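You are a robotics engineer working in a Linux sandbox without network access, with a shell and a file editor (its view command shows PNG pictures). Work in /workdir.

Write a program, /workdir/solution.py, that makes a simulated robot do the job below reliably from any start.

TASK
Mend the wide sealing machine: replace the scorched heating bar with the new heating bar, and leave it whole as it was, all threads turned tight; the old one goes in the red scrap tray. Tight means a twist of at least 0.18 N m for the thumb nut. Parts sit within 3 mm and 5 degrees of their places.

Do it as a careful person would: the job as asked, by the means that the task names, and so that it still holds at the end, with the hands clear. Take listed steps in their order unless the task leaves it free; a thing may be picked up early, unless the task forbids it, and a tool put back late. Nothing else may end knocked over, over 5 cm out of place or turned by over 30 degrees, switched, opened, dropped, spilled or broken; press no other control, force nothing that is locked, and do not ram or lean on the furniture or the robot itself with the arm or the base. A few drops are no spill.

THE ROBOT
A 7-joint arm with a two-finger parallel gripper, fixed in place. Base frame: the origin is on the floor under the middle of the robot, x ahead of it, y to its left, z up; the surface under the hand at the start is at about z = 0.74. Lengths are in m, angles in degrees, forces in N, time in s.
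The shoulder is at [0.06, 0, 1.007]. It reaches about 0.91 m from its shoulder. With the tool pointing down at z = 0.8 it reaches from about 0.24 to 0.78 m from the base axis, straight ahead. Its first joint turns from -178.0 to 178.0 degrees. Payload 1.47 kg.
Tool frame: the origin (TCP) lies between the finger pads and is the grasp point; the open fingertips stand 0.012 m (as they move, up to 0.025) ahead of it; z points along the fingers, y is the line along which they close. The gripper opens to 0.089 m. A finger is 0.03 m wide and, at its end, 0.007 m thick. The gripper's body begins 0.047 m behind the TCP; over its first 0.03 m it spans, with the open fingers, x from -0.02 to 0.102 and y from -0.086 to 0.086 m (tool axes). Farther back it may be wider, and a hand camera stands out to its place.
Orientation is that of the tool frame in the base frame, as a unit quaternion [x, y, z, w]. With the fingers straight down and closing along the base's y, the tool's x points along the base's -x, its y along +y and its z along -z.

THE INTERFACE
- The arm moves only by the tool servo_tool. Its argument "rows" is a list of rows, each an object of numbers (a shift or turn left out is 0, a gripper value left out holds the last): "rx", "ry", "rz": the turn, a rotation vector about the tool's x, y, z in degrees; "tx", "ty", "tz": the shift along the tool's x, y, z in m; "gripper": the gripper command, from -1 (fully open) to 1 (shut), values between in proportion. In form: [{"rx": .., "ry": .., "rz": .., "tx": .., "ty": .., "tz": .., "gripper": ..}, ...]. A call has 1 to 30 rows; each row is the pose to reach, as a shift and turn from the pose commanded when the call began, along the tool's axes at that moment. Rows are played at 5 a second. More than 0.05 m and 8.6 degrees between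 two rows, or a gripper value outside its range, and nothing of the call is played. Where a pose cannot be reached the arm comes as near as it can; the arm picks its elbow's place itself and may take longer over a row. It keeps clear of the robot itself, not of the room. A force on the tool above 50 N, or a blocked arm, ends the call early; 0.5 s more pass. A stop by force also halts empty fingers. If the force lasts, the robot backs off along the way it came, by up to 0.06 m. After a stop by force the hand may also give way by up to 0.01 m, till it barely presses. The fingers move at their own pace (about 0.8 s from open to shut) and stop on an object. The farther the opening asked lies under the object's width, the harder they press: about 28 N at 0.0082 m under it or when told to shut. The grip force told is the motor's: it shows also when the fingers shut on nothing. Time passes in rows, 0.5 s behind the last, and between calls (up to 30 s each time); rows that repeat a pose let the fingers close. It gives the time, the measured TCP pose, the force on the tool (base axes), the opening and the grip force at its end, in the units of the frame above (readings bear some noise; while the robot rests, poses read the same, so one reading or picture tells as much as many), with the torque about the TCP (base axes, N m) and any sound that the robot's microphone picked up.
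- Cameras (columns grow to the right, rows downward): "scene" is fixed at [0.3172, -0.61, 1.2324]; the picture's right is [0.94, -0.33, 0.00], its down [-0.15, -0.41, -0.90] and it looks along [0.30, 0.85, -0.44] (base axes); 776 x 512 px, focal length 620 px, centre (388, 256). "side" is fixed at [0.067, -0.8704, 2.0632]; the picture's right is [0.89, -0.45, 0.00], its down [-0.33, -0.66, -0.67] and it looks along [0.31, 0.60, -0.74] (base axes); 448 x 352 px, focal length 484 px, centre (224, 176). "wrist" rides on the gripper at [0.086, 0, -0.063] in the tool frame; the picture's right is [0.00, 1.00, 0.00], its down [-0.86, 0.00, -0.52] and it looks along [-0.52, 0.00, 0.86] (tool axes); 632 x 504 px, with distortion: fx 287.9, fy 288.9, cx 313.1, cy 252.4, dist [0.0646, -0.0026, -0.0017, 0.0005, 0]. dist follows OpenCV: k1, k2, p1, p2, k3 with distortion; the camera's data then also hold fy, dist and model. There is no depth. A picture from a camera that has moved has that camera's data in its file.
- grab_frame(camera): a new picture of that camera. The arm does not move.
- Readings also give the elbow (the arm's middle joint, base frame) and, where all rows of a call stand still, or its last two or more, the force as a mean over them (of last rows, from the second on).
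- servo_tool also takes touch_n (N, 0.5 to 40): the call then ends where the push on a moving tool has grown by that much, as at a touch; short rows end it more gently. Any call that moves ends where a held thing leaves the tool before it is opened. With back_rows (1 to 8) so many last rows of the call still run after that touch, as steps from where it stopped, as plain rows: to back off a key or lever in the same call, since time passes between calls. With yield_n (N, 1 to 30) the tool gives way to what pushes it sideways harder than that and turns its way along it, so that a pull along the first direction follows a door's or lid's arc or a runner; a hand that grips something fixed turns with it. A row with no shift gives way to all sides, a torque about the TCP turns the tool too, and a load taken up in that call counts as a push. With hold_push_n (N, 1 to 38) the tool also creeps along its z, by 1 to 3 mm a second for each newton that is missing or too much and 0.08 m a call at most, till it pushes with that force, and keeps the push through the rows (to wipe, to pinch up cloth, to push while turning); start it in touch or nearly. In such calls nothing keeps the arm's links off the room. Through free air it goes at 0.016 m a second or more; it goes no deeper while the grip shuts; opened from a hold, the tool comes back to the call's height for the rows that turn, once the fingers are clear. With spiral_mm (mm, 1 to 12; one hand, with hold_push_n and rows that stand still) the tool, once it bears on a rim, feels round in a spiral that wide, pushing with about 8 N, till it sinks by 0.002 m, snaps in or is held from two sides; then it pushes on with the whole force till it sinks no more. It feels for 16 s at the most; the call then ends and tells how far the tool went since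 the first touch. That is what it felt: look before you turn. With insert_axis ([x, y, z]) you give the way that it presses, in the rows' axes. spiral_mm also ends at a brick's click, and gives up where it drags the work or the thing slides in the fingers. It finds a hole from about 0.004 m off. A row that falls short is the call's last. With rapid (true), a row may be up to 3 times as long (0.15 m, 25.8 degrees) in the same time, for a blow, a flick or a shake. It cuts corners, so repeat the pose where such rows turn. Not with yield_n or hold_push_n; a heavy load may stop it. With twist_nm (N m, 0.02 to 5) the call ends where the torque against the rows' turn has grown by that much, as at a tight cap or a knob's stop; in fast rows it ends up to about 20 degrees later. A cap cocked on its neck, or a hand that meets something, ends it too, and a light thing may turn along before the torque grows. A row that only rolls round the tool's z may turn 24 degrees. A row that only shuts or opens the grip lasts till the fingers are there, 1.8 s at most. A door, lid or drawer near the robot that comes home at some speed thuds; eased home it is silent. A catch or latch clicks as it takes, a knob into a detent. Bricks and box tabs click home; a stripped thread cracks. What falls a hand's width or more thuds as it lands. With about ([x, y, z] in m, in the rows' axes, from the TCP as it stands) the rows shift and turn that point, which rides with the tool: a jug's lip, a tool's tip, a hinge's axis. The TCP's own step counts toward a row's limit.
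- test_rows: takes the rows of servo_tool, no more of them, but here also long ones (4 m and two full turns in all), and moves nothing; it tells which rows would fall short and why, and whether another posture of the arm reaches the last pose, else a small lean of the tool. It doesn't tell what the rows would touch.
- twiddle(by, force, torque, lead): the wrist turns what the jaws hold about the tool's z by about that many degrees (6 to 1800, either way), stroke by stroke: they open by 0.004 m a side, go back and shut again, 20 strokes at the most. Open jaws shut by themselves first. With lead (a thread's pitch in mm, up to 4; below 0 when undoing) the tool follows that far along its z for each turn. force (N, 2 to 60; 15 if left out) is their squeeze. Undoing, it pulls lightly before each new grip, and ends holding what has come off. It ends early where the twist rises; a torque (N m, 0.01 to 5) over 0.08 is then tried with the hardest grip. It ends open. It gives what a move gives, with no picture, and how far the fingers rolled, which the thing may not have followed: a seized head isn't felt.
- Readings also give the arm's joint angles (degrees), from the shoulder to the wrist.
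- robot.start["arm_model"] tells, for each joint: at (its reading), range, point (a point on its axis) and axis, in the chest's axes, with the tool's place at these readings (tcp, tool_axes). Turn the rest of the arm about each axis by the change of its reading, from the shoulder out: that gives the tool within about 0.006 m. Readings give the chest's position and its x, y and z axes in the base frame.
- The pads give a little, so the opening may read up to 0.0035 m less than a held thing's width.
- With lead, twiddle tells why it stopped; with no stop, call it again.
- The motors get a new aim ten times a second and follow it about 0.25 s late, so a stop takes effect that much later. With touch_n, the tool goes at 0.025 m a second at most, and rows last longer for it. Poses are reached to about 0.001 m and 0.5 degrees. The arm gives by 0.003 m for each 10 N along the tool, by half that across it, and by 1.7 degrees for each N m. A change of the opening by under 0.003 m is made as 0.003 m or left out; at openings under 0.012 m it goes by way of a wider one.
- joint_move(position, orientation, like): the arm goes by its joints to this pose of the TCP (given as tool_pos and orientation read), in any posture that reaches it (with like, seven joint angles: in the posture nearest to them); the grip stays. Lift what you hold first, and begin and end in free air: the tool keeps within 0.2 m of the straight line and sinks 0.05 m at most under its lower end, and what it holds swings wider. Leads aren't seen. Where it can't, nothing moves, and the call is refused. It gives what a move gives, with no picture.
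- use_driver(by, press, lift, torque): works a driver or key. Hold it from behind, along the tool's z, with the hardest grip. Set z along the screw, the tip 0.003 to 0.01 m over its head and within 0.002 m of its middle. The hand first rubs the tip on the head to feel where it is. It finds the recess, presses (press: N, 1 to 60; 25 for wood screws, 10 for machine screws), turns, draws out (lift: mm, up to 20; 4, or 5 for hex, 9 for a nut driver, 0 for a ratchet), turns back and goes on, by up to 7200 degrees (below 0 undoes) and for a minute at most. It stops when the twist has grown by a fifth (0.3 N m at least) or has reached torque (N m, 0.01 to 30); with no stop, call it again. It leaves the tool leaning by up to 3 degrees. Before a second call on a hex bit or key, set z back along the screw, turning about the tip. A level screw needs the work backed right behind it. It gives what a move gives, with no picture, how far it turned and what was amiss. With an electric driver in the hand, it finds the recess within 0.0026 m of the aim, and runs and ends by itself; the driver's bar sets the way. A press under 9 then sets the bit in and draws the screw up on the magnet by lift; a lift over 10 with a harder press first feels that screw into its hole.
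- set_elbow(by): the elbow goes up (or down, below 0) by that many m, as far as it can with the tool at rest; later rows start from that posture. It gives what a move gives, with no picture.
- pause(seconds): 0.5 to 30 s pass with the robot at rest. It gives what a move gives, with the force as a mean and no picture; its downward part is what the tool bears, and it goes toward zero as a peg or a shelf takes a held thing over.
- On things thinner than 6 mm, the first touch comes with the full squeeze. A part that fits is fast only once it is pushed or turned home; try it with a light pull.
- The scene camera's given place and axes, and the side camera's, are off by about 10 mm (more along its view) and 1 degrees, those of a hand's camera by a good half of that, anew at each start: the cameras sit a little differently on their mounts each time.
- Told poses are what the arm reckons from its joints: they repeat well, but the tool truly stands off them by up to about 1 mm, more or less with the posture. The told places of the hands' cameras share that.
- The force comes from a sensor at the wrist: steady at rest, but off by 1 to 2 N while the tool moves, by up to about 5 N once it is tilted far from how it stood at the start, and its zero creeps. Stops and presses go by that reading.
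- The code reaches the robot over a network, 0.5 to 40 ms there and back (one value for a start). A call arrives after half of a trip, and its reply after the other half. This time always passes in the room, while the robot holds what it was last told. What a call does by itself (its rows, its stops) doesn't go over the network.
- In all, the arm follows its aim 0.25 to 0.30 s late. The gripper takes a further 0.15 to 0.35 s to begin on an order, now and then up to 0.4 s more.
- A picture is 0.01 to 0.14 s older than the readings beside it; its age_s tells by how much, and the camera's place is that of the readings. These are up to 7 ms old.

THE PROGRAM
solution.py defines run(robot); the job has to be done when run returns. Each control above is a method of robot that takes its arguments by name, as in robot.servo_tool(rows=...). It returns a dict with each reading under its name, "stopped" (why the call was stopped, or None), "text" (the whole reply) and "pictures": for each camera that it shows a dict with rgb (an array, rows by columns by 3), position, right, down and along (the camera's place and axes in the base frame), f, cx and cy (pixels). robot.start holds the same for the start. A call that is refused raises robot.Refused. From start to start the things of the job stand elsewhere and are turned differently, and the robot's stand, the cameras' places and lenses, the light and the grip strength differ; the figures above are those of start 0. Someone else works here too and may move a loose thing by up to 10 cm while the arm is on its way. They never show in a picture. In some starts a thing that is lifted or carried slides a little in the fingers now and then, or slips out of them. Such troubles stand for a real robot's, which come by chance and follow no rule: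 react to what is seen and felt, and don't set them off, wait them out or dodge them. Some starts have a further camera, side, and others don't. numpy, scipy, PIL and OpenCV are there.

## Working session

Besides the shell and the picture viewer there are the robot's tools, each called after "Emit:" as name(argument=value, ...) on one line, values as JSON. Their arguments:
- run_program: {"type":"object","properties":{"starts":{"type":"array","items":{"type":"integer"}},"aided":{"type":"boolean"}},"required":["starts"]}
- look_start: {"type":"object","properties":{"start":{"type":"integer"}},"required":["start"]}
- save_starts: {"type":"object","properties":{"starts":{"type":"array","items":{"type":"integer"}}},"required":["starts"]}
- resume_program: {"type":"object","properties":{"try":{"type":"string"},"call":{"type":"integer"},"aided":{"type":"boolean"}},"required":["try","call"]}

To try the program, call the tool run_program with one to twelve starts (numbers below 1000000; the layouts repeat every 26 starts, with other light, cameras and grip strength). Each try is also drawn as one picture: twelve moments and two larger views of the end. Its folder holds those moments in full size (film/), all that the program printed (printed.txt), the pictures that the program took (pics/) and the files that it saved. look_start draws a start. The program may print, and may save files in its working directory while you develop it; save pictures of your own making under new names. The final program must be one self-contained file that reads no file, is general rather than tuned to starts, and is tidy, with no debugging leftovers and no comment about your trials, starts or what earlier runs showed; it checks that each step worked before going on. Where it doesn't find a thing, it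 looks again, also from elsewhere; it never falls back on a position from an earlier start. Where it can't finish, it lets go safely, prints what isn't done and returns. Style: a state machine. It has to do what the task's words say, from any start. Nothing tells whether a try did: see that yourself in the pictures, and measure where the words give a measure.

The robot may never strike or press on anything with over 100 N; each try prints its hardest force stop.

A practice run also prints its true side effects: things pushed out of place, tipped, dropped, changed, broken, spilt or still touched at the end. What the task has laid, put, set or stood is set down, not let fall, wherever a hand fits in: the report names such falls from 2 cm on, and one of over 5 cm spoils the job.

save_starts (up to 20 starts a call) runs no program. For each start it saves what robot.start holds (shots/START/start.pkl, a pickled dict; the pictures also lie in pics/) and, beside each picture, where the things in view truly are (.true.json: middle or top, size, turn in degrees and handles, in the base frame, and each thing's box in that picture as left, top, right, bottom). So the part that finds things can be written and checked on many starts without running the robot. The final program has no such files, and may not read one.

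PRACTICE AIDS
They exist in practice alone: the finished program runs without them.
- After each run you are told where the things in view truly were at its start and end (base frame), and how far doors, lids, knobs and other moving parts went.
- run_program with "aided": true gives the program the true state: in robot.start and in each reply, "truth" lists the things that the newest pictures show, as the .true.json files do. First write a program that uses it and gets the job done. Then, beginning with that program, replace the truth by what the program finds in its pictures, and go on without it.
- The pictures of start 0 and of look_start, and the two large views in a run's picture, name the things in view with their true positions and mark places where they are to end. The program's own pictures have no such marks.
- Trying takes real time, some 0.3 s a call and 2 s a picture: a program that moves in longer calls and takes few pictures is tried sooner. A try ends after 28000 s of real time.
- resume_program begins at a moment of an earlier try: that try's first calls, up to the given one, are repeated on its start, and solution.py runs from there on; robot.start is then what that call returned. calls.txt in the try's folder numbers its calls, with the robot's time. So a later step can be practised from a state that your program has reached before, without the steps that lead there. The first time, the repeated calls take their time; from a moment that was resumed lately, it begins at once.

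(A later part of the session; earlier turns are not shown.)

```bash
cd /workdir; cat src/b_vision.py
```

```text
# ---------------------------------------------------------------------------------------------- pictures

class View:
    """A picture with its camera; mount is the camera's shift and turn from its told place, in its own axes."""

    def __init__(self, picture, mount, table_colour=None):
        self.rgb = np.asarray(picture["rgb"], np.float32)
        self.focal = np.array([picture["f"], picture.get("fy", picture["f"])], float)
        self.centre = np.array([picture["cx"], picture["cy"]], float)
        self.distortion = np.array(picture.get("dist", np.zeros(5)), float)
        self.told_position = np.array(picture["position"], float)
        self.told_axes = Rotation.from_matrix(np.c_[picture["right"], picture["down"], picture["along"]]).as_matrix()
        self.table_colour = self.commonest_green() if table_colour is None else table_colour
        self.remount(mount)

    def remount(self, mount):
        self.position = self.told_position + self.told_axes @ mount[:3]
        self.axes = self.told_axes @ turn_matrix(mount[3:])
        return self

    def commonest_green(self):
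        pixels = cv2.resize(self.rgb, None, fx=0.125, fy=0.125, interpolation=cv2.INTER_AREA).reshape(-1, 3) + 1.0
        bright = pixels[pixels[:, 1] > 0.65 * np.percentile(pixels[:, 1], 90)]
        greenness = np.log(bright[:, 1] ** 2 / bright[:, 0] / bright[:, 2])
        return np.median(bright[greenness > np.percentile(greenness, 85) - 0.06], axis=0)

    def project(self, points):
        local = (points - self.position) @ self.axes
        x, y = np.moveaxis(local[..., :2] / np.maximum(local[..., 2:], 1e-3), -1, 0)
        k1, k2, p1, p2, k3 = self.distortion
        r2 = np.minimum(x * x + y * y, 3.0)
        gain = 1 + r2 * (k1 + r2 * (k2 + r2 * k3))
        bent = np.stack([x * gain + 2 * p1 * x * y + p2 * (r2 + 2 * x * x),
                         y * gain + p1 * (r2 + 2 * y * y) + 2 * p2 * x * y], axis=-1)
        return bent * self.focal + self.centre

    def covers(self, pixels, margin=0):
        """Whether pixels lie in the picture, above the hand's body."""
        height, width = self.rgb.shape[:2]
        corner = np.array([width, min(height, self.project(self.told_position + self.told_axes @ BODY_EDGE)[1])])
        return ((pixels >= margin) & (pixels <= corner - 1 - margin)).all(axis=-1)

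    def clear_of_fingers(self, point):
        _, down, along = (point - self.position) @ self.axes
        return down < 0.12 * along

    def sample(self, points):
        """The colours at a grid of points, and which of them are in the picture."""
        pixels = self.project(points).astype(np.float32)
        return cv2.remap(self.rgb, pixels, None, cv2.INTER_LINEAR), self.covers(pixels)


class Patch:
    """A view redrawn to scale on a plane, with its colours told against the table's."""

    def __init__(self, view, centre, half, grain, axes=np.eye(3), blur=0.001):
        columns, rows = (np.arange(-round(h / grain), round(h / grain) + 1) * grain for h in np.broadcast_to(half, 2))
        self.grain = grain
        self.points = centre + columns[None, :, None] * axes[:, 0] + rows[:, None, None] * axes[:, 1]
        self.rgb, self.seen = view.sample(self.points)
        logs = np.log((cv2.GaussianBlur(self.rgb, (0, 0), blur / grain) + 1.0) / view.table_colour)
        self.light = logs[..., 1]
        self.red = logs[..., 0] - logs[..., 1]
        self.blue = logs[..., 2] - logs[..., 1]

    def shows(self, material):
        light, red, blue = self.light, self.red, self.blue
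        tests = {
            "table": lambda: (light > -0.6) & (abs(red) < 0.075) & (abs(blue + 0.02) < 0.08),
            "nut": lambda: ((light < -0.42) & (light > -1.7) & (abs(red - 0.08) < 0.1) & (blue > -0.03)
                            | (abs(light + 0.4) < 0.18) & (abs(red - 0.1) < 0.035) & (abs(blue - 0.1) < 0.035)
                            | (abs(light + 1.25) < 0.45) & (abs(red) < 0.15) & (blue > -0.3)),
            "brass": lambda: (red > 0.12) & (red < 0.5) & (blue < -0.38),
            "gold": lambda: (light > -0.6) & (red > 0.18) & (red < 0.48) & (blue < -0.16),
            "scorched": lambda: (light < np.where(blue > -0.15, -0.25, -0.45)) & (red > 0.15) & (red < 0.6),
            "silver": lambda: (light > -0.5) & (abs(red - 0.12) < 0.07) & (abs(blue - 0.08) < 0.09),
            "cream": lambda: (light > -0.35) & (abs(red - 0.15) < 0.06) & (abs(blue - 0.02) < 0.06),
            "red": lambda: (red > 0.62) & (light > -1.6),
        }
        return (tests[material]() & self.seen).astype(np.float32)

    def ring_mean(self, image, inner, outer):
        """The mean of an image over a ring round each point."""
        span = np.arange(-int(outer / self.grain), int(outer / self.grain) + 1) * self.grain
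        radius = np.hypot(*np.meshgrid(span, span))
        ring = (radius >= inner) & (radius <= outer)
        return region_sum(image, ring / ring.sum())

    def peaks(self, score, least, apart, most):
        """The points of the highest scores, best first."""
        score, found = score.copy(), []
        while len(found) < most and score.max() > least:
            found.append(self.points[np.unravel_index(score.argmax(), score.shape)])
            score[np.linalg.norm(self.points - found[-1], axis=-1) < apart] = -np.inf
        return found


def region_sum(image, region):
    """The sum of an image over a region round each point."""
    return cv2.filter2D(image.astype(np.float32), -1, region.astype(np.float32), borderType=cv2.BORDER_CONSTANT)


def hole_shade(rgb):
    """Brightness in which a hole is dark, also where a brass stud shows in it."""
    return np.maximum(rgb[..., 2] - 1.5 * np.maximum(rgb[..., 0] - 1.45 * rgb[..., 2], 0.0), 0.0)


def find_hole(view, near, search, radius, face, axes=np.eye(3)):
    """The middle of a hole in a face of the given material, looked for in the plane through a point."""
    patch = Patch(view, near, search + 3 * radius, 0.0004, axes, blur=0.0006)
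    shade = hole_shade(patch.rgb)
    rim = patch.ring_mean(shade, 1.4 * radius, 2.6 * radius)
    depth = 1.0 - patch.ring_mean(shade, 0.0, 0.9 * radius) / (rim + 1.0)
    score = depth * (patch.ring_mean(patch.shows(face), 1.6 * radius, 2.6 * radius) > 0.7)
    score[(np.linalg.norm(patch.points - near, axis=-1) > search) | (patch.ring_mean(patch.seen, 0, 1.3 * radius) < 0.999)] = 0
    found = patch.peaks(score, 0.25, radius, 1)
    if not found:
        return None
    centre = found[0]
    for _ in range(3):
        patch = Patch(view, centre, 2 * radius, 0.0002, axes)
        shade, distance = hole_shade(patch.rgb), np.linalg.norm(patch.points - centre, axis=-1)
        bright = np.median(shade[patch.seen & (distance > 1.4 * radius) & (distance < 2 * radius)])
        dark = np.percentile(shade[distance < 0.8 * radius], 75)
        weight = np.clip(((bright - shade) / max(bright - dark, 1.0) - 0.3) / 0.4, 0, 1) * (distance < 1.5 * radius) * patch.seen
        if not 0.55 < np.sqrt(weight.sum() / np.pi) * patch.grain / radius < 1.35:
            return None
        centre = np.tensordot(weight, patch.points, 2) / weight.sum()
    return centre


def dark_knobs(view, centre, half):
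    """Places in a level plane where something of a nut's size and colours stands alone."""
    patch = Patch(view, centre, half, 0.0015, blur=0.0015)
    dark = patch.shows("nut") + patch.shows("brass")
    score = patch.ring_mean(dark, 0.0, 0.011) - 1.5 * patch.ring_mean(dark, 0.024, 0.032)
    return patch.peaks(score, 0.45, 0.025, 12)


@dataclass(frozen=True)
class Nut:
    """A loose nut: its middle, its axis from the brass collar to the top, and the height of what it lies on."""
    centre: np.ndarray
    axis: np.ndarray
    support: float

    @property
    def tilt(self):
        return np.degrees(np.arccos(self.axis[2]))

    @property
    def upright(self):
        return self.tilt < 20

    @property
    def on_side(self):
        """Whether it lies on its knob's side, or leans on its rims."""
        return 20 <= self.tilt < 135

    def stencils(self, eye, grain):
        """The shapes of its knob and of its collar, seen from a point, on the level plane through its middle."""
        first = unit(np.cross(self.axis, [0.6, 0.0, 0.8]))
        circle = np.array([x * first + y * np.cross(self.axis, first) for x, y, _ in map(level, range(0, 360, 15))])
        joint, half = COLLAR_HEIGHT - NUT_HEIGHT / 2, round(0.03 / grain)
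        parts = [(1, NUT_RADIUS, NUT_HEIGHT / 2), (2, COLLAR_RADIUS, -NUT_HEIGHT / 2)]
        image = np.zeros((2 * half + 1, 2 * half + 1), np.uint8)
        for label, radius, end in parts if (eye - self.centre) @ self.axis < joint else parts[::-1]:
            rays = np.vstack([self.centre + (radius - grain / 2) * circle + h * self.axis for h in (joint, end)]) - eye
            flat = (eye + rays * (self.centre[2] - eye[2]) / rays[:, 2:] - self.centre)[:, :2] / grain + half
            cv2.fillConvexPoly(image, cv2.convexHull(np.round(16 * flat).astype(np.int32)), label, shift=4)
        return (image == 1).astype(np.float32), (image == 2).astype(np.float32)


def fit_nut(view, near, support, search):
    """The nut lying at this height, near the line of sight to a point, that fits the picture best, and its score."""
    best, best_score = None, 0.0
    for rise, axes in ((NUT_HEIGHT / 2, [UP, -UP]), (NUT_RADIUS, map(level, range(0, 360, 10)))):
        centre = view.position + (near - view.position) * (support + rise - view.position[2]) / (near[2] - view.position[2])
        patch = Patch(view, centre, search + 0.028, 0.0005, blur=0.0006)
        dark, brass = patch.shows("nut"), 2.0 * patch.shows("brass")
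        on_ground = patch.ring_mean(sum(map(patch.shows, ("table", "cream", "red"))), 0.019, 0.027) > 0.3
        close = on_ground & (np.linalg.norm(patch.points - centre, axis=-1) < search)
        for axis in axes:
            knob, collar = Nut(centre, axis, support).stencils(view.position, patch.grain)
            window = cv2.dilate(knob + collar, cv2.getStructuringElement(cv2.MORPH_ELLIPSE, (27, 27)))
            on_knob, on_collar = cv2.filter2D(dark, -1, knob), cv2.filter2D(brass, -1, collar)
            shown = cv2.filter2D(dark + ~patch.seen, -1, window) + cv2.filter2D(brass, -1, knob + collar)
            score = close * 2 * (on_knob + on_collar) / (knob.sum() + 2.0 * collar.sum() + shown)
            score *= (axis[2] > 0.5) | (on_collar > 0.5 * collar.sum())
            if score.max() > best_score:
                best, best_score = Nut(patch.points[np.unravel_index(score.argmax(), score.shape)], axis, support), score.max()
    return best, best_score


def told_by_bore(view, nut):
    """A nut that seems upright from above may also lean; its bore tells which. None if no bore shows."""
    bore = find_hole(view, nut.centre + UP * NUT_HEIGHT / 2, 0.009, BORE_RADIUS, "nut")
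    if bore is None or gap(bore, nut.centre) < 0.0025:
        return None if bore is None else nut
    axis = turn_matrix(level(heading(bore - nut.centre) + 90) * NUT_LEAN) @ UP
    return Nut(np.r_[(nut.centre - axis * COLLAR_HEIGHT / 2)[:2], nut.support + LEANING_RISE], axis, nut.support)


@dataclass(frozen=True)
class Machine:
    """The machine, told by the tops of its two nuts; seen from its front, the first is the right one."""
    tops: np.ndarray

    @property
    def table(self):
        return self.tops[:, 2].mean() - NUT_TOP

    @property
    def along(self):
        return level(heading(self.tops[1] - self.tops[0]))

    @property
    def back(self):
        return np.cross(self.along, UP)

    @property
    def yaw(self):
        return heading(self.back)

    def point(self, back, along, height):
        """A point from its distances behind and along the heating bar's middle and over the table."""
        return self.tops.mean(axis=0) + back * self.back + along * self.along + (height - NUT_TOP) * UP

    def local(self, point):
        offset = point - self.point(0, 0, 0)
        return np.array([offset @ self.back, offset @ self.along, offset[2]])

    def inside(self, point):
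        """How far a point lies within the outline of the machine's body; below 0 if outside."""
        back, along, _ = self.local(point)
        return min(back - FRONT, REAR - back, HALF_WIDTH - abs(along))

    def way_out(self, point):
        """The level way from a point into the open: off the machine's nearest wall, or else to the table in front."""
        back, along, _ = self.local(point)
        if self.inside(point) < -0.06:
            return level(heading(self.point(-0.2, 0, 0) - point))
        return -self.back if back - FRONT < HALF_WIDTH - abs(along) else np.sign(along) * self.along

    def supports(self, point):
        """The heights over the table of what a loose nut might rest on there."""
        back, along, _ = self.local(point)
        places = {0.0: self.inside(point) < 0.006, DECK: self.inside(point) > -0.006,
                  SEAT + BAR_HEIGHT: abs(back) < BAR_WIDTH / 2 + 0.003 and abs(along) < BAR_LENGTH / 2,
                  SEAT + BAR_HEIGHT + THREAD: np.hypot(back, abs(along) - HOLE_OFFSET) < 0.008}
        return np.array([height for height, there in places.items() if there])

    def stud(self, index, height):
        return np.r_[self.tops[index, :2], self.table + height]


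def find_machine(view):
    """Two nuts with the scorched bar between them and the cream deck behind."""
    knobs = dark_knobs(view, np.r_[view.position[:2] + 0.3 * view.axes[:2, 2], TABLE_GUESS + NUT_TOP], 0.42)
    best, best_score = None, 0.35
    for first in knobs:
        for second in knobs:
            if abs(gap(first, second) - 2 * HOLE_OFFSET) > 0.025:
                continue
            machine = Machine(np.array([first, second]))
            axes = np.c_[machine.along, machine.back, UP]
            bar = Patch(view, machine.point(0, 0, SEAT + BAR_HEIGHT), (0.085, 0.008), 0.002, axes)
            deck = Patch(view, machine.point(0.055, 0, DECK), (0.11, 0.02), 0.002, axes)
            score = bar.shows("scorched").mean() * deck.shows("cream").mean()
            if score > best_score:
                best, best_score = machine, score
    return best


def adjust(sightings, mount, tops):
    """The camera's mount and the nuts' tops that best explain the (view, nut, pixel) sightings."""
    def misses(values):
        points = values[6:].reshape(2, 3)
        return np.array([view.remount(values[:6]).project(points[nut]) - pixel for view, nut, pixel in sightings])

    def misfit(values):
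        pixels, span = misses(values).ravel(), values[9:] - values[6:9]
        return np.r_[np.sign(pixels) * np.sqrt(np.log1p(pixels ** 2)) / 0.4, values[:3] / 0.006, values[3:6] / 0.7,
                     (np.linalg.norm(span) - 2 * HOLE_OFFSET) / 0.0005, span[2] / 0.0005,
                     (values[8::3].mean() - TABLE_GUESS - NUT_TOP) / 0.01]

    values = least_squares(misfit, np.r_[mount, tops.ravel()], x_scale=[0.001] * 3 + [0.1] * 3 + [0.001] * 6).x
    return values[:6], values[6:].reshape(2, 3), np.linalg.norm(misses(values), axis=1)


@dataclass(frozen=True)
class Bar:
    """A bar, told by the middle of its top face and its axes: along, across, out of that face."""
    centre: np.ndarray
    axes: np.ndarray
    face: str = ""        # what lies on top: its sleeve, gold or scorched; its silver back; or an edge
    share: float = 0.0    # of its visible outline that fits the picture it was found in

    @classmethod
    def lying(cls, centre, direction, face=""):
        return cls(centre, np.c_[direction, np.cross(UP, direction), UP], face)

    def point(self, along, across=0.0, out=0.0):
        return self.centre + self.axes @ np.array([along, across, out])

    def at_height(self, z):
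        return Bar(np.r_[self.centre[:2], z], self.axes, self.face)

    def reversed(self):
        return Bar(self.centre, self.axes * [-1.0, -1.0, 1.0], self.face)

    def distance(self, other):
        """How far apart two bars lie, at the worse of their holes."""
        return max(np.linalg.norm(self.point(s) - other.point(s)) for s in (-HOLE_OFFSET, HOLE_OFFSET))

    def shows(self, view):
        """Whether its face's colour is where the picture would have it."""
        patch = Patch(view, self.centre, (0.09, 0.009), 0.002, self.axes)
        return patch.shows(self.face).sum() > 0.5 * max(patch.seen.sum(), 0.3 * patch.seen.size)


@dataclass(frozen=True)
class Grip:
    """A bar and the pose of the tool that holds it, at one moment."""
    bar: Bar
    pose: Pose

    def bar_at(self, pose):
        """The bar once the tool has gone to another pose."""
        matrix = pose.axes @ self.pose.axes.T
        return Bar(pose.position + matrix @ (self.bar.centre - self.pose.position), matrix @ self.bar.axes, self.bar.face)

    def pose_for(self, target):
        """The tool's pose that puts the bar at a target."""
        matrix = target.axes @ self.bar.axes.T
        return Pose.from_axes(target.centre + matrix @ (self.pose.position - self.bar.centre), matrix @ self.pose.axes, self.pose.yaw)


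def bar_score(patch, face, angle):
    """How well a bar, turned by this angle in the patch, fits at each of its points."""
    band, silver = patch.shows(face), patch.shows("silver")
    span = np.arange(-round(0.15 / patch.grain), round(0.15 / patch.grain) + 1) * patch.grain
    x, y = np.meshgrid(span, span[abs(span) < 0.15 * abs(level(angle)[1]) + 0.03])
    dx, dy, _ = level(angle)
    along, across = abs(x * dx + y * dy), abs(y * dx - x * dy)
    middle = (along < SLEEVE_OFFSET) & (across < BAR_WIDTH / 2)
    ends = (along < BAR_LENGTH / 2) & (across < BAR_WIDTH / 2) & ~middle
    flanks = (along < SLEEVE_OFFSET) & (across < BAR_WIDTH) & ~middle
    beyond = (along >= BAR_LENGTH / 2) & (along < 0.15) & (across < BAR_WIDTH / 2)
    if face == "silver":
        weights = [(silver, 1.0 * middle + ends - flanks - 1.5 * beyond)]
    else:
        weights = [(band, 1.0 * middle - flanks - ends), (silver, 1.0 * ends - middle)]
    return sum(region_sum(image, weight) for image, weight in weights) / (middle | ends).sum()


def bar_outline(sleeved):
    """Points on the edges of a bar's top face in its own axes, and the ways across these edges, from the plain side."""
    marks = []
    for side in (-1, 1):
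        for along in np.arange(-0.126, 0.127, 0.004):
            proud = SLEEVE_THICKNESS * (sleeved and abs(along) < SLEEVE_OFFSET)
            marks.append((along, side * (BAR_WIDTH / 2 + (proud or -BEVEL)), proud, 0, side))
        for across in (-0.009, -0.007, -0.005, 0.005, 0.007, 0.009):
            if sleeved:
                marks.append((side * SLEEVE_OFFSET, across, SLEEVE_THICKNESS, -side, 0))
            marks.append((side * (BAR_LENGTH / 2 - BEVEL), across, 0, side, 0))
        for x, y, _ in map(level, range(0, 360, 20)):
            marks.append((side * HOLE_OFFSET + HOLE_RADIUS * x, HOLE_RADIUS * y, 0, -x, -y))
    marks = np.array(marks)
    return marks[:, :3], np.c_[marks[:, 3:], np.zeros(len(marks))]


def find_edges(view, points, ways, normal, search):
    """Near each point, the first clear edge met along its way: its pixel (NaN if none), and the way in the picture."""
    pixels = view.project(points)
    lengthwise = view.project(points + 0.001 * np.cross(normal, ways)) - pixels
    lengthwise /= np.linalg.norm(lengthwise, axis=1, keepdims=True)
    crosswise = lengthwise[:, ::-1] * [1, -1]
    scale = ((view.project(points + 0.001 * ways) - pixels) * crosswise).sum(axis=1, keepdims=True) / 0.001
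    crosswise *= np.sign(scale)
    steps = np.arange(-24, 24.1, 0.25)
    lines = pixels[:, None] + steps[:, None] * crosswise[:, None]
    profiles = np.mean([cv2.remap(view.rgb, (lines + k * lengthwise[:, None]).astype(np.float32), None, cv2.INTER_LINEAR,
                                  borderMode=cv2.BORDER_REPLICATE) for k in range(-2, 3)], axis=0)
    slope = 4 * np.linalg.norm(gaussian_filter1d(profiles, 3.0, axis=1, order=1), axis=2)
    crest = (slope > np.roll(slope, 1, axis=1)) & (slope >= np.roll(slope, -1, axis=1))
    slope *= abs(steps) <= np.maximum(abs(scale) * search, 1.5)
    crest &= slope > np.maximum(5.0, 0.3 * slope.max(axis=1, keepdims=True))
    found = pixels + steps[crest.argmax(axis=1), None] * crosswise
    found[~(crest.any(axis=1) & view.covers(pixels, 3))] = np.nan
    return found, crosswise


def match_colours(view, guess, search):
    """The bar, in the plane of a guess and near it, whose sleeve and bare ends agree best with the picture."""
    patch = Patch(view, guess.centre, (BAR_LENGTH / 2 + search, BAR_WIDTH + search), 0.001, guess.axes)
    scores = {angle: bar_score(patch, guess.face, angle) for angle in np.arange(-6, 6.1, 1.5)}
    angle = max(scores, key=lambda a: scores[a].max())
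    centre = patch.points[np.unravel_index(scores[angle].argmax(), patch.seen.shape)]
    return Bar(centre, guess.axes @ turn_matrix(UP * angle), guess.face)


def match_outline(view, bar):
    """A bar's pose refined on the edges in the picture."""
    marks, ways = bar_outline(sleeved=bar.face != "silver")

    def pixels(trial):
        return view.project(trial.centre + marks @ trial.axes.T)

    def moved(values):
        return Bar(bar.centre + values[:3], bar.axes @ turn_matrix([0.0, values[3], values[4]]), bar.face)

    def misfit(values):
        misses = ((pixels(moved(values)) - found) * crosswise).sum(axis=1)
        return np.r_[np.nan_to_num(misses, nan=10.0), values[:3] / 0.02, values[3:] / 10.0]

    for search, softness in ((0.005, 1.5), (0.0035, 0.8), (0.002, 0.4), (0.001, 0.4)):
        found, crosswise = find_edges(view, bar.centre + marks @ bar.axes.T, ways @ bar.axes.T, bar.axes[:, 2], search)
        fit = least_squares(misfit, np.zeros(5), loss="cauchy", f_scale=softness, x_scale=[0.001] * 3 + [0.3] * 2, ftol=1e-6)
        bar = moved(fit.x)
    rays = view.position - bar.centre - marks @ bar.axes.T
    ranges, long = np.linalg.norm(rays, axis=1), abs(ways[:, 0]) < 0.1
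    visible = view.covers(pixels(bar), 3) & (long | (rays @ bar.axes[:, 2] > 0.27 * ranges))
    good = visible & (abs(fit.fun[:-5]) < np.maximum(0.8, 0.00045 * view.focal[0] / ranges))
    shares = good[long].sum() / max(visible[long].sum(), 70), good[~long].sum() / max(visible[~long].sum(), 10)
    return replace(bar, share=min(shares) * bar.shows(view))


def fit_bar(view, guess, search=0.02, held_at=None):
    """The pose of a bar near a guess, or None. A held bar may have tipped; if it hasn't, a poorer fit will do."""
    pivot = guess.centre if held_at is None else held_at
    best = replace(guess, share=0.0)
    for tip in (0, -4, 4, -9, 9, -15, 15, -22, 22):
        matrix = turn_matrix(guess.axes[:, 1] * tip)
        bar = Bar(pivot + matrix @ (guess.centre - pivot), matrix @ guess.axes, guess.face)
        for _ in range(2):
            bar = match_outline(view, match_colours(view, bar, search))
            best = max(best, bar, key=lambda fit: fit.share)
            if best.share > 0.75:
                return best
        if best.share > 0.6:
            break
    as_expected = held_at is not None and best.distance(guess) < 0.003
    return best if best.share > (0.35 if as_expected else 0.5) else None


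def find_bars(view, centre, half, face):
    """Bars with a face of the given material that may lie near a level plane, the likeliest first."""
    patch = Patch(view, centre, half, 0.003, blur=0.002)
    angles = np.arange(0, 180, 3)
    scores = np.array([bar_score(patch, face, angle) for angle in angles])
    middles = patch.peaks(scores.max(axis=0), 0.22, 0.05, 4)
    return [Bar.lying(middle, level(angles[scores[:, (patch.points == middle).all(axis=-1)].argmax()]), face) for middle in middles]


def find_on_edge(view, centre, half, sleeve):
    """A bar on its edge near a level plane: a stripe of sleeve beside one of metal, towards which its across points; or None."""
    patch = Patch(view, centre, half, 0.002, blur=0.0008)
    band, silver = patch.shows(sleeve), patch.shows("silver")
    x, y = np.meshgrid(*[np.arange(-65, 66) * patch.grain] * 2)

    def match(angle):
        dx, dy, _ = level(angle)
        along, across = abs(x * dx + y * dy), y * dx - x * dy
        middle, ends = along < SLEEVE_OFFSET, (along > SLEEVE_OFFSET + 0.003) & (along < BAR_LENGTH / 2)
        stripes = ((band, middle, -0.003), (silver, middle, 0.003), (silver, ends, -0.002), (1 - band, middle, -0.019))
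        regions = [(image, part & (abs(across - offset) < 0.0025)) for image, part, offset in stripes]
        score = np.min([region_sum(image, region) / region.sum() for image, region in regions], axis=0)
        return score.max(), angle, patch.points[np.unravel_index(score.argmax(), score.shape)]

    score, angle, middle = max(map(match, range(0, 360, 2)), key=lambda m: m[0])
    return Bar.lying(middle, level(angle), "edge") if score > 0.6 else None


def find_tray(view, centre, half, least=0.3):
    """The middle of the red tray's rim and the direction of its length, if at least that share of it shows; or None."""
    patch = Patch(view, centre, half, 0.003, blur=0.0015)
    red = cv2.morphologyEx(patch.shows("red"), cv2.MORPH_OPEN, np.ones((3, 3), np.uint8))
    table = patch.shows("table")
    x, y = np.meshgrid(*[np.arange(-58, 59) * patch.grain] * 2)

    def total(image, region):
        return region_sum(image, region) * patch.grain ** 2 / (TRAY_LENGTH * TRAY_WIDTH)

    def match(angle):
        dx, dy, _ = level(angle)
        beyond = np.maximum(abs(x * dx + y * dy) - TRAY_LENGTH / 2, abs(y * dx - x * dy) - TRAY_WIDTH / 2)
        inside, around = beyond < 0, (beyond > 0) & (beyond < 0.015)
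        score = total(red - 2 * table, inside) + total(0.5 * table - red, around)
        place = np.unravel_index(score.argmax(), score.shape)
        return score[place], angle, place, inside, around

    coarse = max((match(angle) for angle in range(0, 180, 6)), key=lambda m: m[0])[1]
    _, angle, place, inside, around = max((match(coarse + d) for d in range(-4, 5)), key=lambda m: m[0])
    if total(red, inside)[place] < least or total(table, inside)[place] > 0.06 or total(red, around)[place] > 0.1:
        return None
    return patch.points[place], level(angle)
```

```bash
cd /workdir; sed -n 1,420p src/c_job.py
```

```text
# ---------------------------------------------------------------------------------------------- the job

class Job:
    """Each state is a method that does one step, checks it, and returns the next state or raises Failed."""

    def __init__(self, robot):
        self.robot = robot
        self.arm = Arm(robot)
        self.mount = np.zeros(6)
        self.table_colour = None
        self.machine = None
        self.calibrated = False
        self.tray = None                # the middle of its rim, and its direction
        self.bars = {}                  # where each bar was last, by its sleeve
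        self.grip = None
        self.scrapped = self.seated = self.inspected = False
        self.nuts = ["on", "on"]        # for each stud: on (to be undone), off, started or tight
        self.lifts = [0.0, 0.0]         # how far each nut on a stud stands over its seat
        self.stud = 0
        self.parked = []                # loose nuts that stand ready
        self.stray = None               # where a loose nut that isn't parked was last
        self.nut = self.nut_view = None     # the stray nut as found, and its picture
        self.nut_in_hand = None         # the top of the held nut's bore, in the tool's axes
        self.nut_spot = None            # where a nut was set down last, and the way in which the table is free there
        self.blocked = []               # grips at which the fingers met something
        self.pull = None                # the top of a thing that has to be dragged, and its shift
        self.slides = 0
        self.troubles = Counter()

    # ------------------------------------------------------------------ the course of the job

    def run(self):
        state = self.next_step
        for _ in range(200):
            if state is None or sum(self.troubles.values()) > 30 or max(self.troubles.values(), default=0) > 6:
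                break
            try:
                state = state()
            except (Failed, self.robot.Refused) as trouble:
                report = f"{state.__name__}: {trouble}"
                print(report)
                self.troubles[report] += 1
                state = self.recover
        if state is not None:
            self.give_up()

    def next_step(self):
        """Picks the next step from what is done so far."""
        if not self.calibrated:
            return self.find_machine
        if not self.bars:
            return self.survey
        if self.nuts.count("off") > len(self.parked):
            return self.find_nut
        if "on" in self.nuts:
            self.stud = self.nuts.index("on")
            return self.undo_nut
        if not (self.scrapped and self.seated):
            return self.take_bar
        for wanted, state in (("started", self.tighten_nut), ("off", self.take_nut)):
            if wanted in self.nuts:
                self.stud = self.nuts.index(wanted)
                return state
        return None if self.inspected else self.inspect

    def recover(self):
        """Sets down what is held, notes where it is left, and rises clear."""
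        arm = self.arm
        if arm.holding:
            over = arm.aim.at_height(max(arm.aim.position[2], self.table + BAR_CARRY + BAR_HEIGHT + BAR_GRIP))
            if self.machine.inside(over.position) > -0.05 and arm.feel_to(over, 10):
                arm.glide(over.shifted(-self.machine.back * (0.18 + self.machine.local(over.position)[0])), 0.02, touch_n=10)
            arm.feel_to(arm.aim.at_height(self.table + 0.02), 5)
        if self.grip:
            self.bars[self.sleeve], self.grip = self.grip.bar_at(arm.pose), None
        elif arm.holding or arm.slipped:
            self.stray = np.r_[arm.pose.position[:2], self.table + NUT_HEIGHT / 2]
        arm.release(max(NUT_OPENING, arm.opening + 0.008 * arm.squeezing))
        arm.glide(arm.aim.shifted(UP * 0.05), 0.02)
        arm.glide(Pose(arm.aim.position, arm.aim.yaw).raised(self.clear_height))
        if arm.contorted:
            arm.straighten()
        return self.next_step

    def give_up(self):
        try:
            self.recover()
        except (Failed, self.robot.Refused):
            self.arm.release(NUT_OPENING)
        steps = (("the old bar in the scrap tray", self.scrapped), ("the new bar on the studs", self.seated),
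                 ("both thumb nuts tight", self.nuts == ["tight", "tight"]), ("the last inspection", self.inspected))
        print("Not done:", "; ".join(step for step, done in steps if not done))

    def inspect(self):
        """Looks whether the old bar is still in the tray, and the new one is in its place under both nuts."""
        self.scrapped = self.old_bar_in_tray()
        if not self.scrapped:
            return self.next_step
        view = self.look_over(self.seat().centre, self.machine.yaw + 180, self.clear_height - self.table)
        if not self.seat("gold").shows(view):
            raise Failed("the new bar doesn't show in its place")
        if any(find_hole(view, top, 0.004, BORE_RADIUS, "nut") is None for top in self.machine.tops):
            raise Failed("a thumb nut doesn't show in its place")
        self.inspected = True
        print("Done: the old bar is in the scrap tray, the new one is in its place, and both nuts are tight.")
        return self.next_step

    # ------------------------------------------------------------------ looking, and judging poses

    @property
    def table(self):
        return self.machine.table if self.machine else TABLE_GUESS

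    @property
    def clear_height(self):
        """A height of the TCP at which the fingers pass over the raised press bar."""
        return self.table + PRESS_TOP + FINGERTIP + 0.025

    def look(self):
        return View(self.arm.picture(), self.mount, self.table_colour)

    def look_over(self, spot, yaw=None, height=0.28):
        """A picture from high up, with a spot of the table in the clear part of it."""
        yaw = min((90.0, 270.0), key=lambda y: abs(y - self.arm.aim.yaw)) if yaw is None else yaw
        position = np.r_[spot[:2], self.table + height] - 0.03 * level(yaw)
        if self.machine:
            position -= self.machine.back * max(self.machine.local(position)[0] - REAR, 0.0)
        self.arm.travel(Pose(within_reach(position), yaw), self.clear_height, opening=FULL_OPENING)
        return self.look()

    def search(self, first):
        """Pictures of the table round the machine, each with its spot, beginning at a given one."""
        spots = [self.machine.point(back, along, 0) for back, along in
                 ((0, -0.28), (0, 0.28), (-0.12, 0), (0.03, 0), (-0.18, -0.3), (-0.18, 0.3), (0.05, -0.45), (0.05, 0.45))]
        for spot in [first] + sorted(spots, key=lambda s: gap(s, first)):
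            try:
                view = self.look_over(spot)
            except Failed:
                continue
            yield view, spot

    def awkwardness(self, pose):
        """A cost for a low pose: beyond reach, near the wrist's limit, at the press bar, far behind, or down on a stud."""
        cost = 100.0 * max(pose.overreach, 0.0) + 10.0 * (gap(pose.position, SHOULDER) < NEAREST)
        cost += 0.05 * max(abs(wrist_angle(pose.position, pose.yaw)) - 160, 0.0)
        cost += 20.0 * (abs(wrist_angle(pose.position, pose.yaw)) > WRIST_LIMIT)
        for back, along, _ in map(self.machine.local, pose.position + HAND_CORNERS @ pose.axes.T):
            cost += 10.0 * (back > PRESS_FRONT and abs(along) < HALF_WIDTH - 0.02) + 10.0 * max(back - REAR - 0.05, 0.0)
        for x, y, z in (self.machine.tops - pose.position) @ pose.axes:
            cost += 3.0 * (-0.03 < x < 0.12 and abs(y) < 0.06 and z < -0.045)
        return cost

    def crowding(self, view, pose, opening):
        """A cost for what shows, or has been felt, where the open fingers would be."""
        tips = pose.position + FINGERTIP * pose.axes[:, 2]
        patch = Patch(view, tips, (FINGER_WIDTH / 2 + 0.004, 0.05), 0.001, turn_matrix(UP * pose.yaw))
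        clutter = patch.seen * (1.0 - patch.shows("table")) * (1.0 - patch.shows("cream") * (tips[2] > self.table + DECK))
        beyond = abs((patch.points - tips) @ level(pose.yaw + 90)) - opening / 2
        felt = sum(gap(other.position, pose.position) < 0.012 and abs(wrap(2 * (other.yaw - pose.yaw))) < 50 for other in self.blocked)
        cost = 6.0 * clutter[(beyond > -0.001) & (beyond < 0.011)].mean() + 1.5 * clutter[beyond > 0.011].mean()
        return cost + 3.0 * felt + 4.0 * self.on_wall(pose) + 4.0 * self.on_seat(pose, opening)

    def on_seat(self, pose, opening):
        """Whether the open fingertips would come down on the bar's place."""
        corners = np.array(list(product((-1, 0, 1), (-1, 1), (1,)))) * [FINGER_WIDTH / 2, opening / 2 + 0.004, FINGERTIP]
        tips = np.array([self.machine.local(tip) for tip in pose.position + corners @ pose.axes.T])
        return bool((abs(tips) < [BAR_WIDTH / 2 + 0.003, BAR_LENGTH / 2 + 0.003, SEAT + BAR_HEIGHT]).all(axis=1).any())

    def on_wall(self, pose):
        """Whether the open fingers, which widen upwards, would meet the machine's body."""
        depth = self.table + DECK + FINGERTIP - pose.position[2]
        corners = np.array(list(product((-1, 1), (-1, 1), (0,)))) * [FINGER_WIDTH / 2, 0.026 + 0.33 * depth, 0.0]
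        return depth > 0.003 and max(map(self.machine.inside, pose.position + corners @ pose.axes.T)) > 0.002

    def hemmed_in(self, pose):
        return self.on_wall(pose) or sum(gap(other.position, pose.position) < 0.16 for other in self.blocked) >= 3

    def approach(self, goal, opening):
        """Takes the empty hand to a pose: straight if that is close by, else over everything."""
        near = gap(goal.position, self.arm.aim.position) < 0.09 and abs(goal.yaw - self.arm.aim.yaw) < 20
        self.arm.travel(goal, goal.position[2] if near else self.clear_height, opening, straighten=not near)

    def carry(self, goal, clearance):
        """Takes the held thing to a pose by way of the machine's front, where it has room to turn."""
        arm, machine = self.arm, self.machine
        height = goal.position[2] - self.table
        arm.go(replace(arm.aim.at_height(goal.position[2]), lean=goal.lean).reachable(), 0.015)
        if gap(goal.position, arm.aim.position) > 0.06 or abs(goal.yaw - arm.aim.yaw) > 20:
            for pose in (arm.aim, goal):
                back, along, _ = machine.local(pose.position)
                if back > -clearance:
                    arm.go(Pose(machine.point(-clearance, along, height), pose.yaw, goal.lean), 0.025)
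        arm.go(goal, 0.025)

    def reach_round(self, pose):
        """Lowers the open fingers round a thing."""
        if not self.arm.feel_to(pose, 6, slack=0.003):
            self.blocked.append(pose)
            raise Failed("something is in the fingers' way")

    def pick(self, pose, width):
        """Takes a loose thing; a grip that fails is remembered, so that the next one differs."""
        self.reach_round(pose)
        self.blocked.append(pose)
        self.arm.take(width)
        self.blocked = []

    def drag(self):
        """With the shut fingers pressed on its top, draws a hemmed-in thing into the open or lays a bar on its edge flat."""
        arm, (top, shift) = self.arm, self.pull
        self.troubles["a thing has to be dragged"] += 1
        self.blocked = []
        out = unit(shift) * np.copysign(1.0, shift @ self.machine.way_out(top))
        yaws = [y for side in (-90, 90) for y in wrist_yaws(top, heading(out) + side)]
        poses = [Pose(top + UP * FINGERTIP, y).turned(20.0 * np.cross(UP, out), top).shifted(-0.003 * out) for y in yaws]
        pose = min(poses, key=self.awkwardness)
        if self.awkwardness(pose) > 5:
            raise Failed("a thing lies out of reach")
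        self.approach(pose.shifted(UP * 0.06), 0.0)
        arm.feel_to(pose.shifted(-UP * 0.006), 6)
        if arm.pose.position[2] > pose.position[2] + 0.012:
            raise Failed("something is in the fingers' way")
        arm.glide(arm.aim.shifted(shift), 0.003, hold_push_n=5, touch_n=15)
        arm.go(arm.aim.shifted(UP * 0.06), 0.02)
        self.stray = top + shift
        return self.next_step

    # ------------------------------------------------------------------ getting to know the place

    def find_machine(self):
        self.machine, self.mount = None, np.zeros(6)
        for spot in ((0.55, 0.08), (0.55, -0.15), (0.55, 0.3), (0.4, 0.0), (0.45, -0.4), (0.45, 0.5)):
            for yaw in sorted((90.0, 270.0), key=lambda y: abs(y - self.arm.aim.yaw)):
                view = self.look_over(spot, yaw, height=0.36)
                self.machine = find_machine(view)
                if self.machine:
                    self.table_colour = view.table_colour
                    return self.calibrate
        raise Failed("the sealing machine wasn't found")

    def calibrate(self):
        """Sees both nuts from several sides and leans, which gives their places and the camera's mount."""
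        def sight(view, search, steepness):
            bores = [find_hole(view.remount(self.mount), top, search, BORE_RADIUS, "nut") for top in self.machine.tops]
            return [(view, nut, view.project(bore)) for nut, bore in enumerate(bores)
                    if bore is not None and unit(view.position - bore)[2] > steepness]

        def refit():
            if not sightings:
                raise Failed("the thumb nuts don't show")
            self.mount, tops, errors = adjust(sightings, self.mount, self.machine.tops)
            self.machine = Machine(tops)
            return [nut for (_, nut, _), error in zip(sightings, errors) if error < 1.2]

        # Each is: place behind and along the bar, height over the nuts, yaw, tip.
        side = [(0, -0.035, 0.17, 90, 0), (0, -0.035, 0.045, 90, 0), (0, -0.12, 0.15, 90, -20), (0, 0.04, 0.19, 90, 20)]
        stations = side + [(0, 0, 0.17, 180, 0), (-0.045, 0, 0.19, 180, 15)]
        stations += [(back, -along, height, 360 - yaw, tip) for back, along, height, yaw, tip in side[::-1]]
        views, sightings = [], []
        for back, along, height, yaw, tip in stations[::-1] if self.arm.aim.yaw > 180 else stations:
            goal = Pose.tipped(self.machine.point(back, along, NUT_TOP + height), self.machine.yaw + yaw, tip)
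            self.arm.travel(goal, self.clear_height, opening=0.06)
            views.append(self.look())
            sightings += sight(views[-1], 0.02, 0.62)
            refit()
        for search in (0.006, 0.004):
            sightings = [sighting for view in views for sighting in sight(view, search, 0.0)]
            good = refit()
        if min(good.count(0), good.count(1)) < 5:
            raise Failed("the pictures of the thumb nuts don't agree")
        self.calibrated = True
        return self.next_step

    def survey(self):
        """Makes sure that the tray and the new bar are there before anything is taken apart."""
        self.locate_tray()
        self.bars = {"gold": self.locate_bar("gold", self.machine.point(0, -0.28, 0))[0], "scorched": self.seat("scorched")}
        return self.next_step

    def locate_tray(self):
        """Finds the tray; returns the picture that shows it."""
        for view, spot in self.search(self.tray[0] if self.tray else self.machine.point(0, 0.28, 0)):
            tray = find_tray(view, np.r_[spot[:2], self.table + TRAY_RIM], 0.36)
            if tray and gap(tray[0], spot) > 0.08:
                view = self.look_over(tray[0])
                tray = find_tray(view, tray[0], 0.25)
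            if tray:
                self.tray = tray
                return view
        raise Failed("the scrap tray wasn't found")

    def best_bar(self, view, spot, face):
        """The loose bar with this face up that fits best near a spot in the picture; or None."""
        fits = []
        for height in (0.017, 0.045, 0.075):
            for guess in find_bars(view, np.r_[spot[:2], self.table + height], 0.33, face)[:2]:
                bar = fit_bar(view, guess)
                if bar and 0.005 < bar.centre[2] - self.table < 0.11 and abs(bar.axes[2, 0]) < 0.45:
                    if bar.share > 0.75:
                        return bar
                    fits.append(bar)
        return max(fits, key=lambda fit: fit.share, default=None)

    def bar_on_edge(self, view, spot, sleeve):
        for support in (0.0, DECK):
            bar = find_on_edge(view, np.r_[spot[:2], self.table + support + BAR_WIDTH], 0.3, sleeve)
            if bar and support in self.machine.supports(bar.centre) and self.machine.local(bar.centre)[0] < REAR + 0.04:
                return bar
        return None

    def bar_in(self, view, spot, sleeve):
        """The bar with this sleeve, however it lies, if it is near a spot in the picture; or None."""
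        seat = self.seat(sleeve)
        ends = [Patch(view, seat.point(s), (0.003, 0.008), 0.001, seat.axes).shows("silver").mean() for s in (-0.107, 0.107)]
        if sleeve == "scorched" and seat.shows(view) and min(ends) > 0.4:
            return seat
        return self.best_bar(view, spot, sleeve) or self.bar_on_edge(view, spot, sleeve) or self.best_bar(view, spot, "silver")

    def locate_bar(self, sleeve, first):
        """The bar with this sleeve, and a picture from over it."""
        for view, spot in self.search(first):
            bar = self.bar_in(view, spot, sleeve)
            if bar and gap(bar.centre, spot) > 0.05:
                view = self.look_over(bar.centre)
                bar = self.bar_in(view, bar.centre, sleeve)
            if bar:
                return bar, view
        raise Failed(f"the {'new' if sleeve == 'gold' else 'old'} heating bar wasn't found")

    # ------------------------------------------------------------------ nuts on the studs

    def stroke(self):
        """The least and the greatest yaw for turning the present nut, with the camera off the press bar."""
        straight = wrist_angle(self.machine.tops[self.stud], 0.0)
        if self.stud == 0:
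            return max(self.machine.yaw + 10, straight - WRIST_LIMIT + 10), self.machine.yaw + 140
        return self.machine.yaw + 220, min(self.machine.yaw + 350, straight + WRIST_LIMIT - 10)

    def roll(self, start, yaw, step):
        """Steps that turn the tool about the present stud's axis and follow its thread."""
        count = max(1, int(np.ceil(abs(yaw - start.yaw) / step)))
        turns = (yaw - start.yaw) * np.arange(1, count + 1) / count
        return [(start.turned(UP * turn, self.machine.tops[self.stud]).shifted(UP * PITCH * turn / 360), None) for turn in turns]

    def nut_pose(self, yaw):
        """The tool's pose for holding the nut on the present stud."""
        return Pose(self.machine.stud(self.stud, NUT_TOP + NUT_GRIP + max(self.lifts[self.stud], 0.0)), yaw)

    def reach_stud(self, yaw):
        """Brings the fingers round the nut on the present stud, unless they are there."""
        pose = self.nut_pose(yaw)
        if np.linalg.norm(self.arm.pose.position - pose.position) < 0.008:
            return
        self.approach(pose.shifted(UP * 0.035), NUT_OPENING)
        if find_hole(self.look(), pose.position - UP * NUT_GRIP, 0.01, BORE_RADIUS, "nut") is None:
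            if self.lifts[self.stud] > THREAD - 0.002:
                self.nuts[self.stud], self.stray = "off", pose.position
            raise Failed("no thumb nut shows on its stud")
        self.reach_round(pose)

    def new_hold(self, yaw):
        """Steps that let go of the nut on the stud and turn back to a yaw."""
        start = self.arm.aim.at_height(self.nut_pose(yaw).position[2])
        count = max(1, int(np.ceil(abs(yaw - start.yaw) / 23.0)))
        back = [(self.nut_pose(y), None) for y in np.linspace(start.yaw, yaw, count + 1)]
        return [(start, None), (start, NUT_OPENING)] + back + back[-1:]

    def screw(self, yaw, step, before=(), rest=0, **options):
        """After some steps, if any, turns the gripped nut to a yaw; returns why that stopped, or None."""
        arm = self.arm
        start = before[-1][0] if before else arm.aim
        turn = self.roll(start, yaw, step)
        stopped = arm.play(list(before) + turn + turn[-1:] * rest, **options)
        if not arm.grips(2 * NUT_RADIUS):
            raise Failed("the fingers lost the thumb nut")
        self.lifts[self.stud] = min(self.lifts[self.stud] + PITCH * (arm.aim.yaw - start.yaw) / 360, THREAD + 0.001)
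        return stopped

    def comes_off(self):
        """A light pull on the held nut; tells whether it followed. The pull is left on."""
        z = self.arm.pose.position[2]
        self.arm.play([(self.arm.aim.at_height(z + 0.003), None)] * 2)
        return self.arm.pose.position[2] - z > 0.0013

    def undo_nut(self):
        first, last = self.stroke()
        self.reach_stud(first)
        for _ in range(40):
            self.screw(last, 23.0, before=self.new_hold(first) + [(self.nut_pose(first), 0.0)])
            if self.comes_off() and self.comes_off():
                self.nuts[self.stud], self.arm.holding = "off", True
                return self.park_nut
        raise Failed("the thumb nut doesn't come off")

    def start_nut(self):
        """Puts the held nut on its stud, and turns it till it holds against a light pull."""
        arm = self.arm
        last, first = self.stroke()
        on_tip = Pose(self.machine.stud(self.stud, STUD_TIP + NUT_HEIGHT), first)
        self.carry(on_tip.shifted(UP * (NUT_CARRY - STUD_TIP) - on_tip.axes @ self.nut_in_hand), 0.0)
        bore = self.held_bore()
        if (bore is None or np.linalg.norm(bore - self.nut_in_hand) > 0.0008) and self.slides < 3:
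            print("start_nut: the nut has slid in the fingers")
            self.slides += 1
            return self.park_nut
        on_tip = on_tip.shifted(-on_tip.axes @ (self.nut_in_hand if bore is None else bore))
        arm.go(on_tip.shifted(UP * 0.003), 0.004)
        arm.feel_to(on_tip.shifted(-UP * 0.01), 4)
        if on_tip.position[2] - arm.pose.position[2] < 0.003:
            arm.play([(arm.aim, None)] * 10, hold_push_n=5, spiral_mm=4)
        if on_tip.position[2] - arm.pose.position[2] < 0.003:
            raise Failed("the thumb nut doesn't go on its stud")
        for _ in range(4):
            self.screw(last, 12.0, hold_push_n=4)
            self.lifts[self.stud] = arm.pose.position[2] - on_tip.position[2] + STUD_TIP + NUT_HEIGHT - NUT_TOP
            if not self.comes_off():
                self.nuts[self.stud], arm.holding, self.slides = "started", False, 0
                return self.tighten_nut
```

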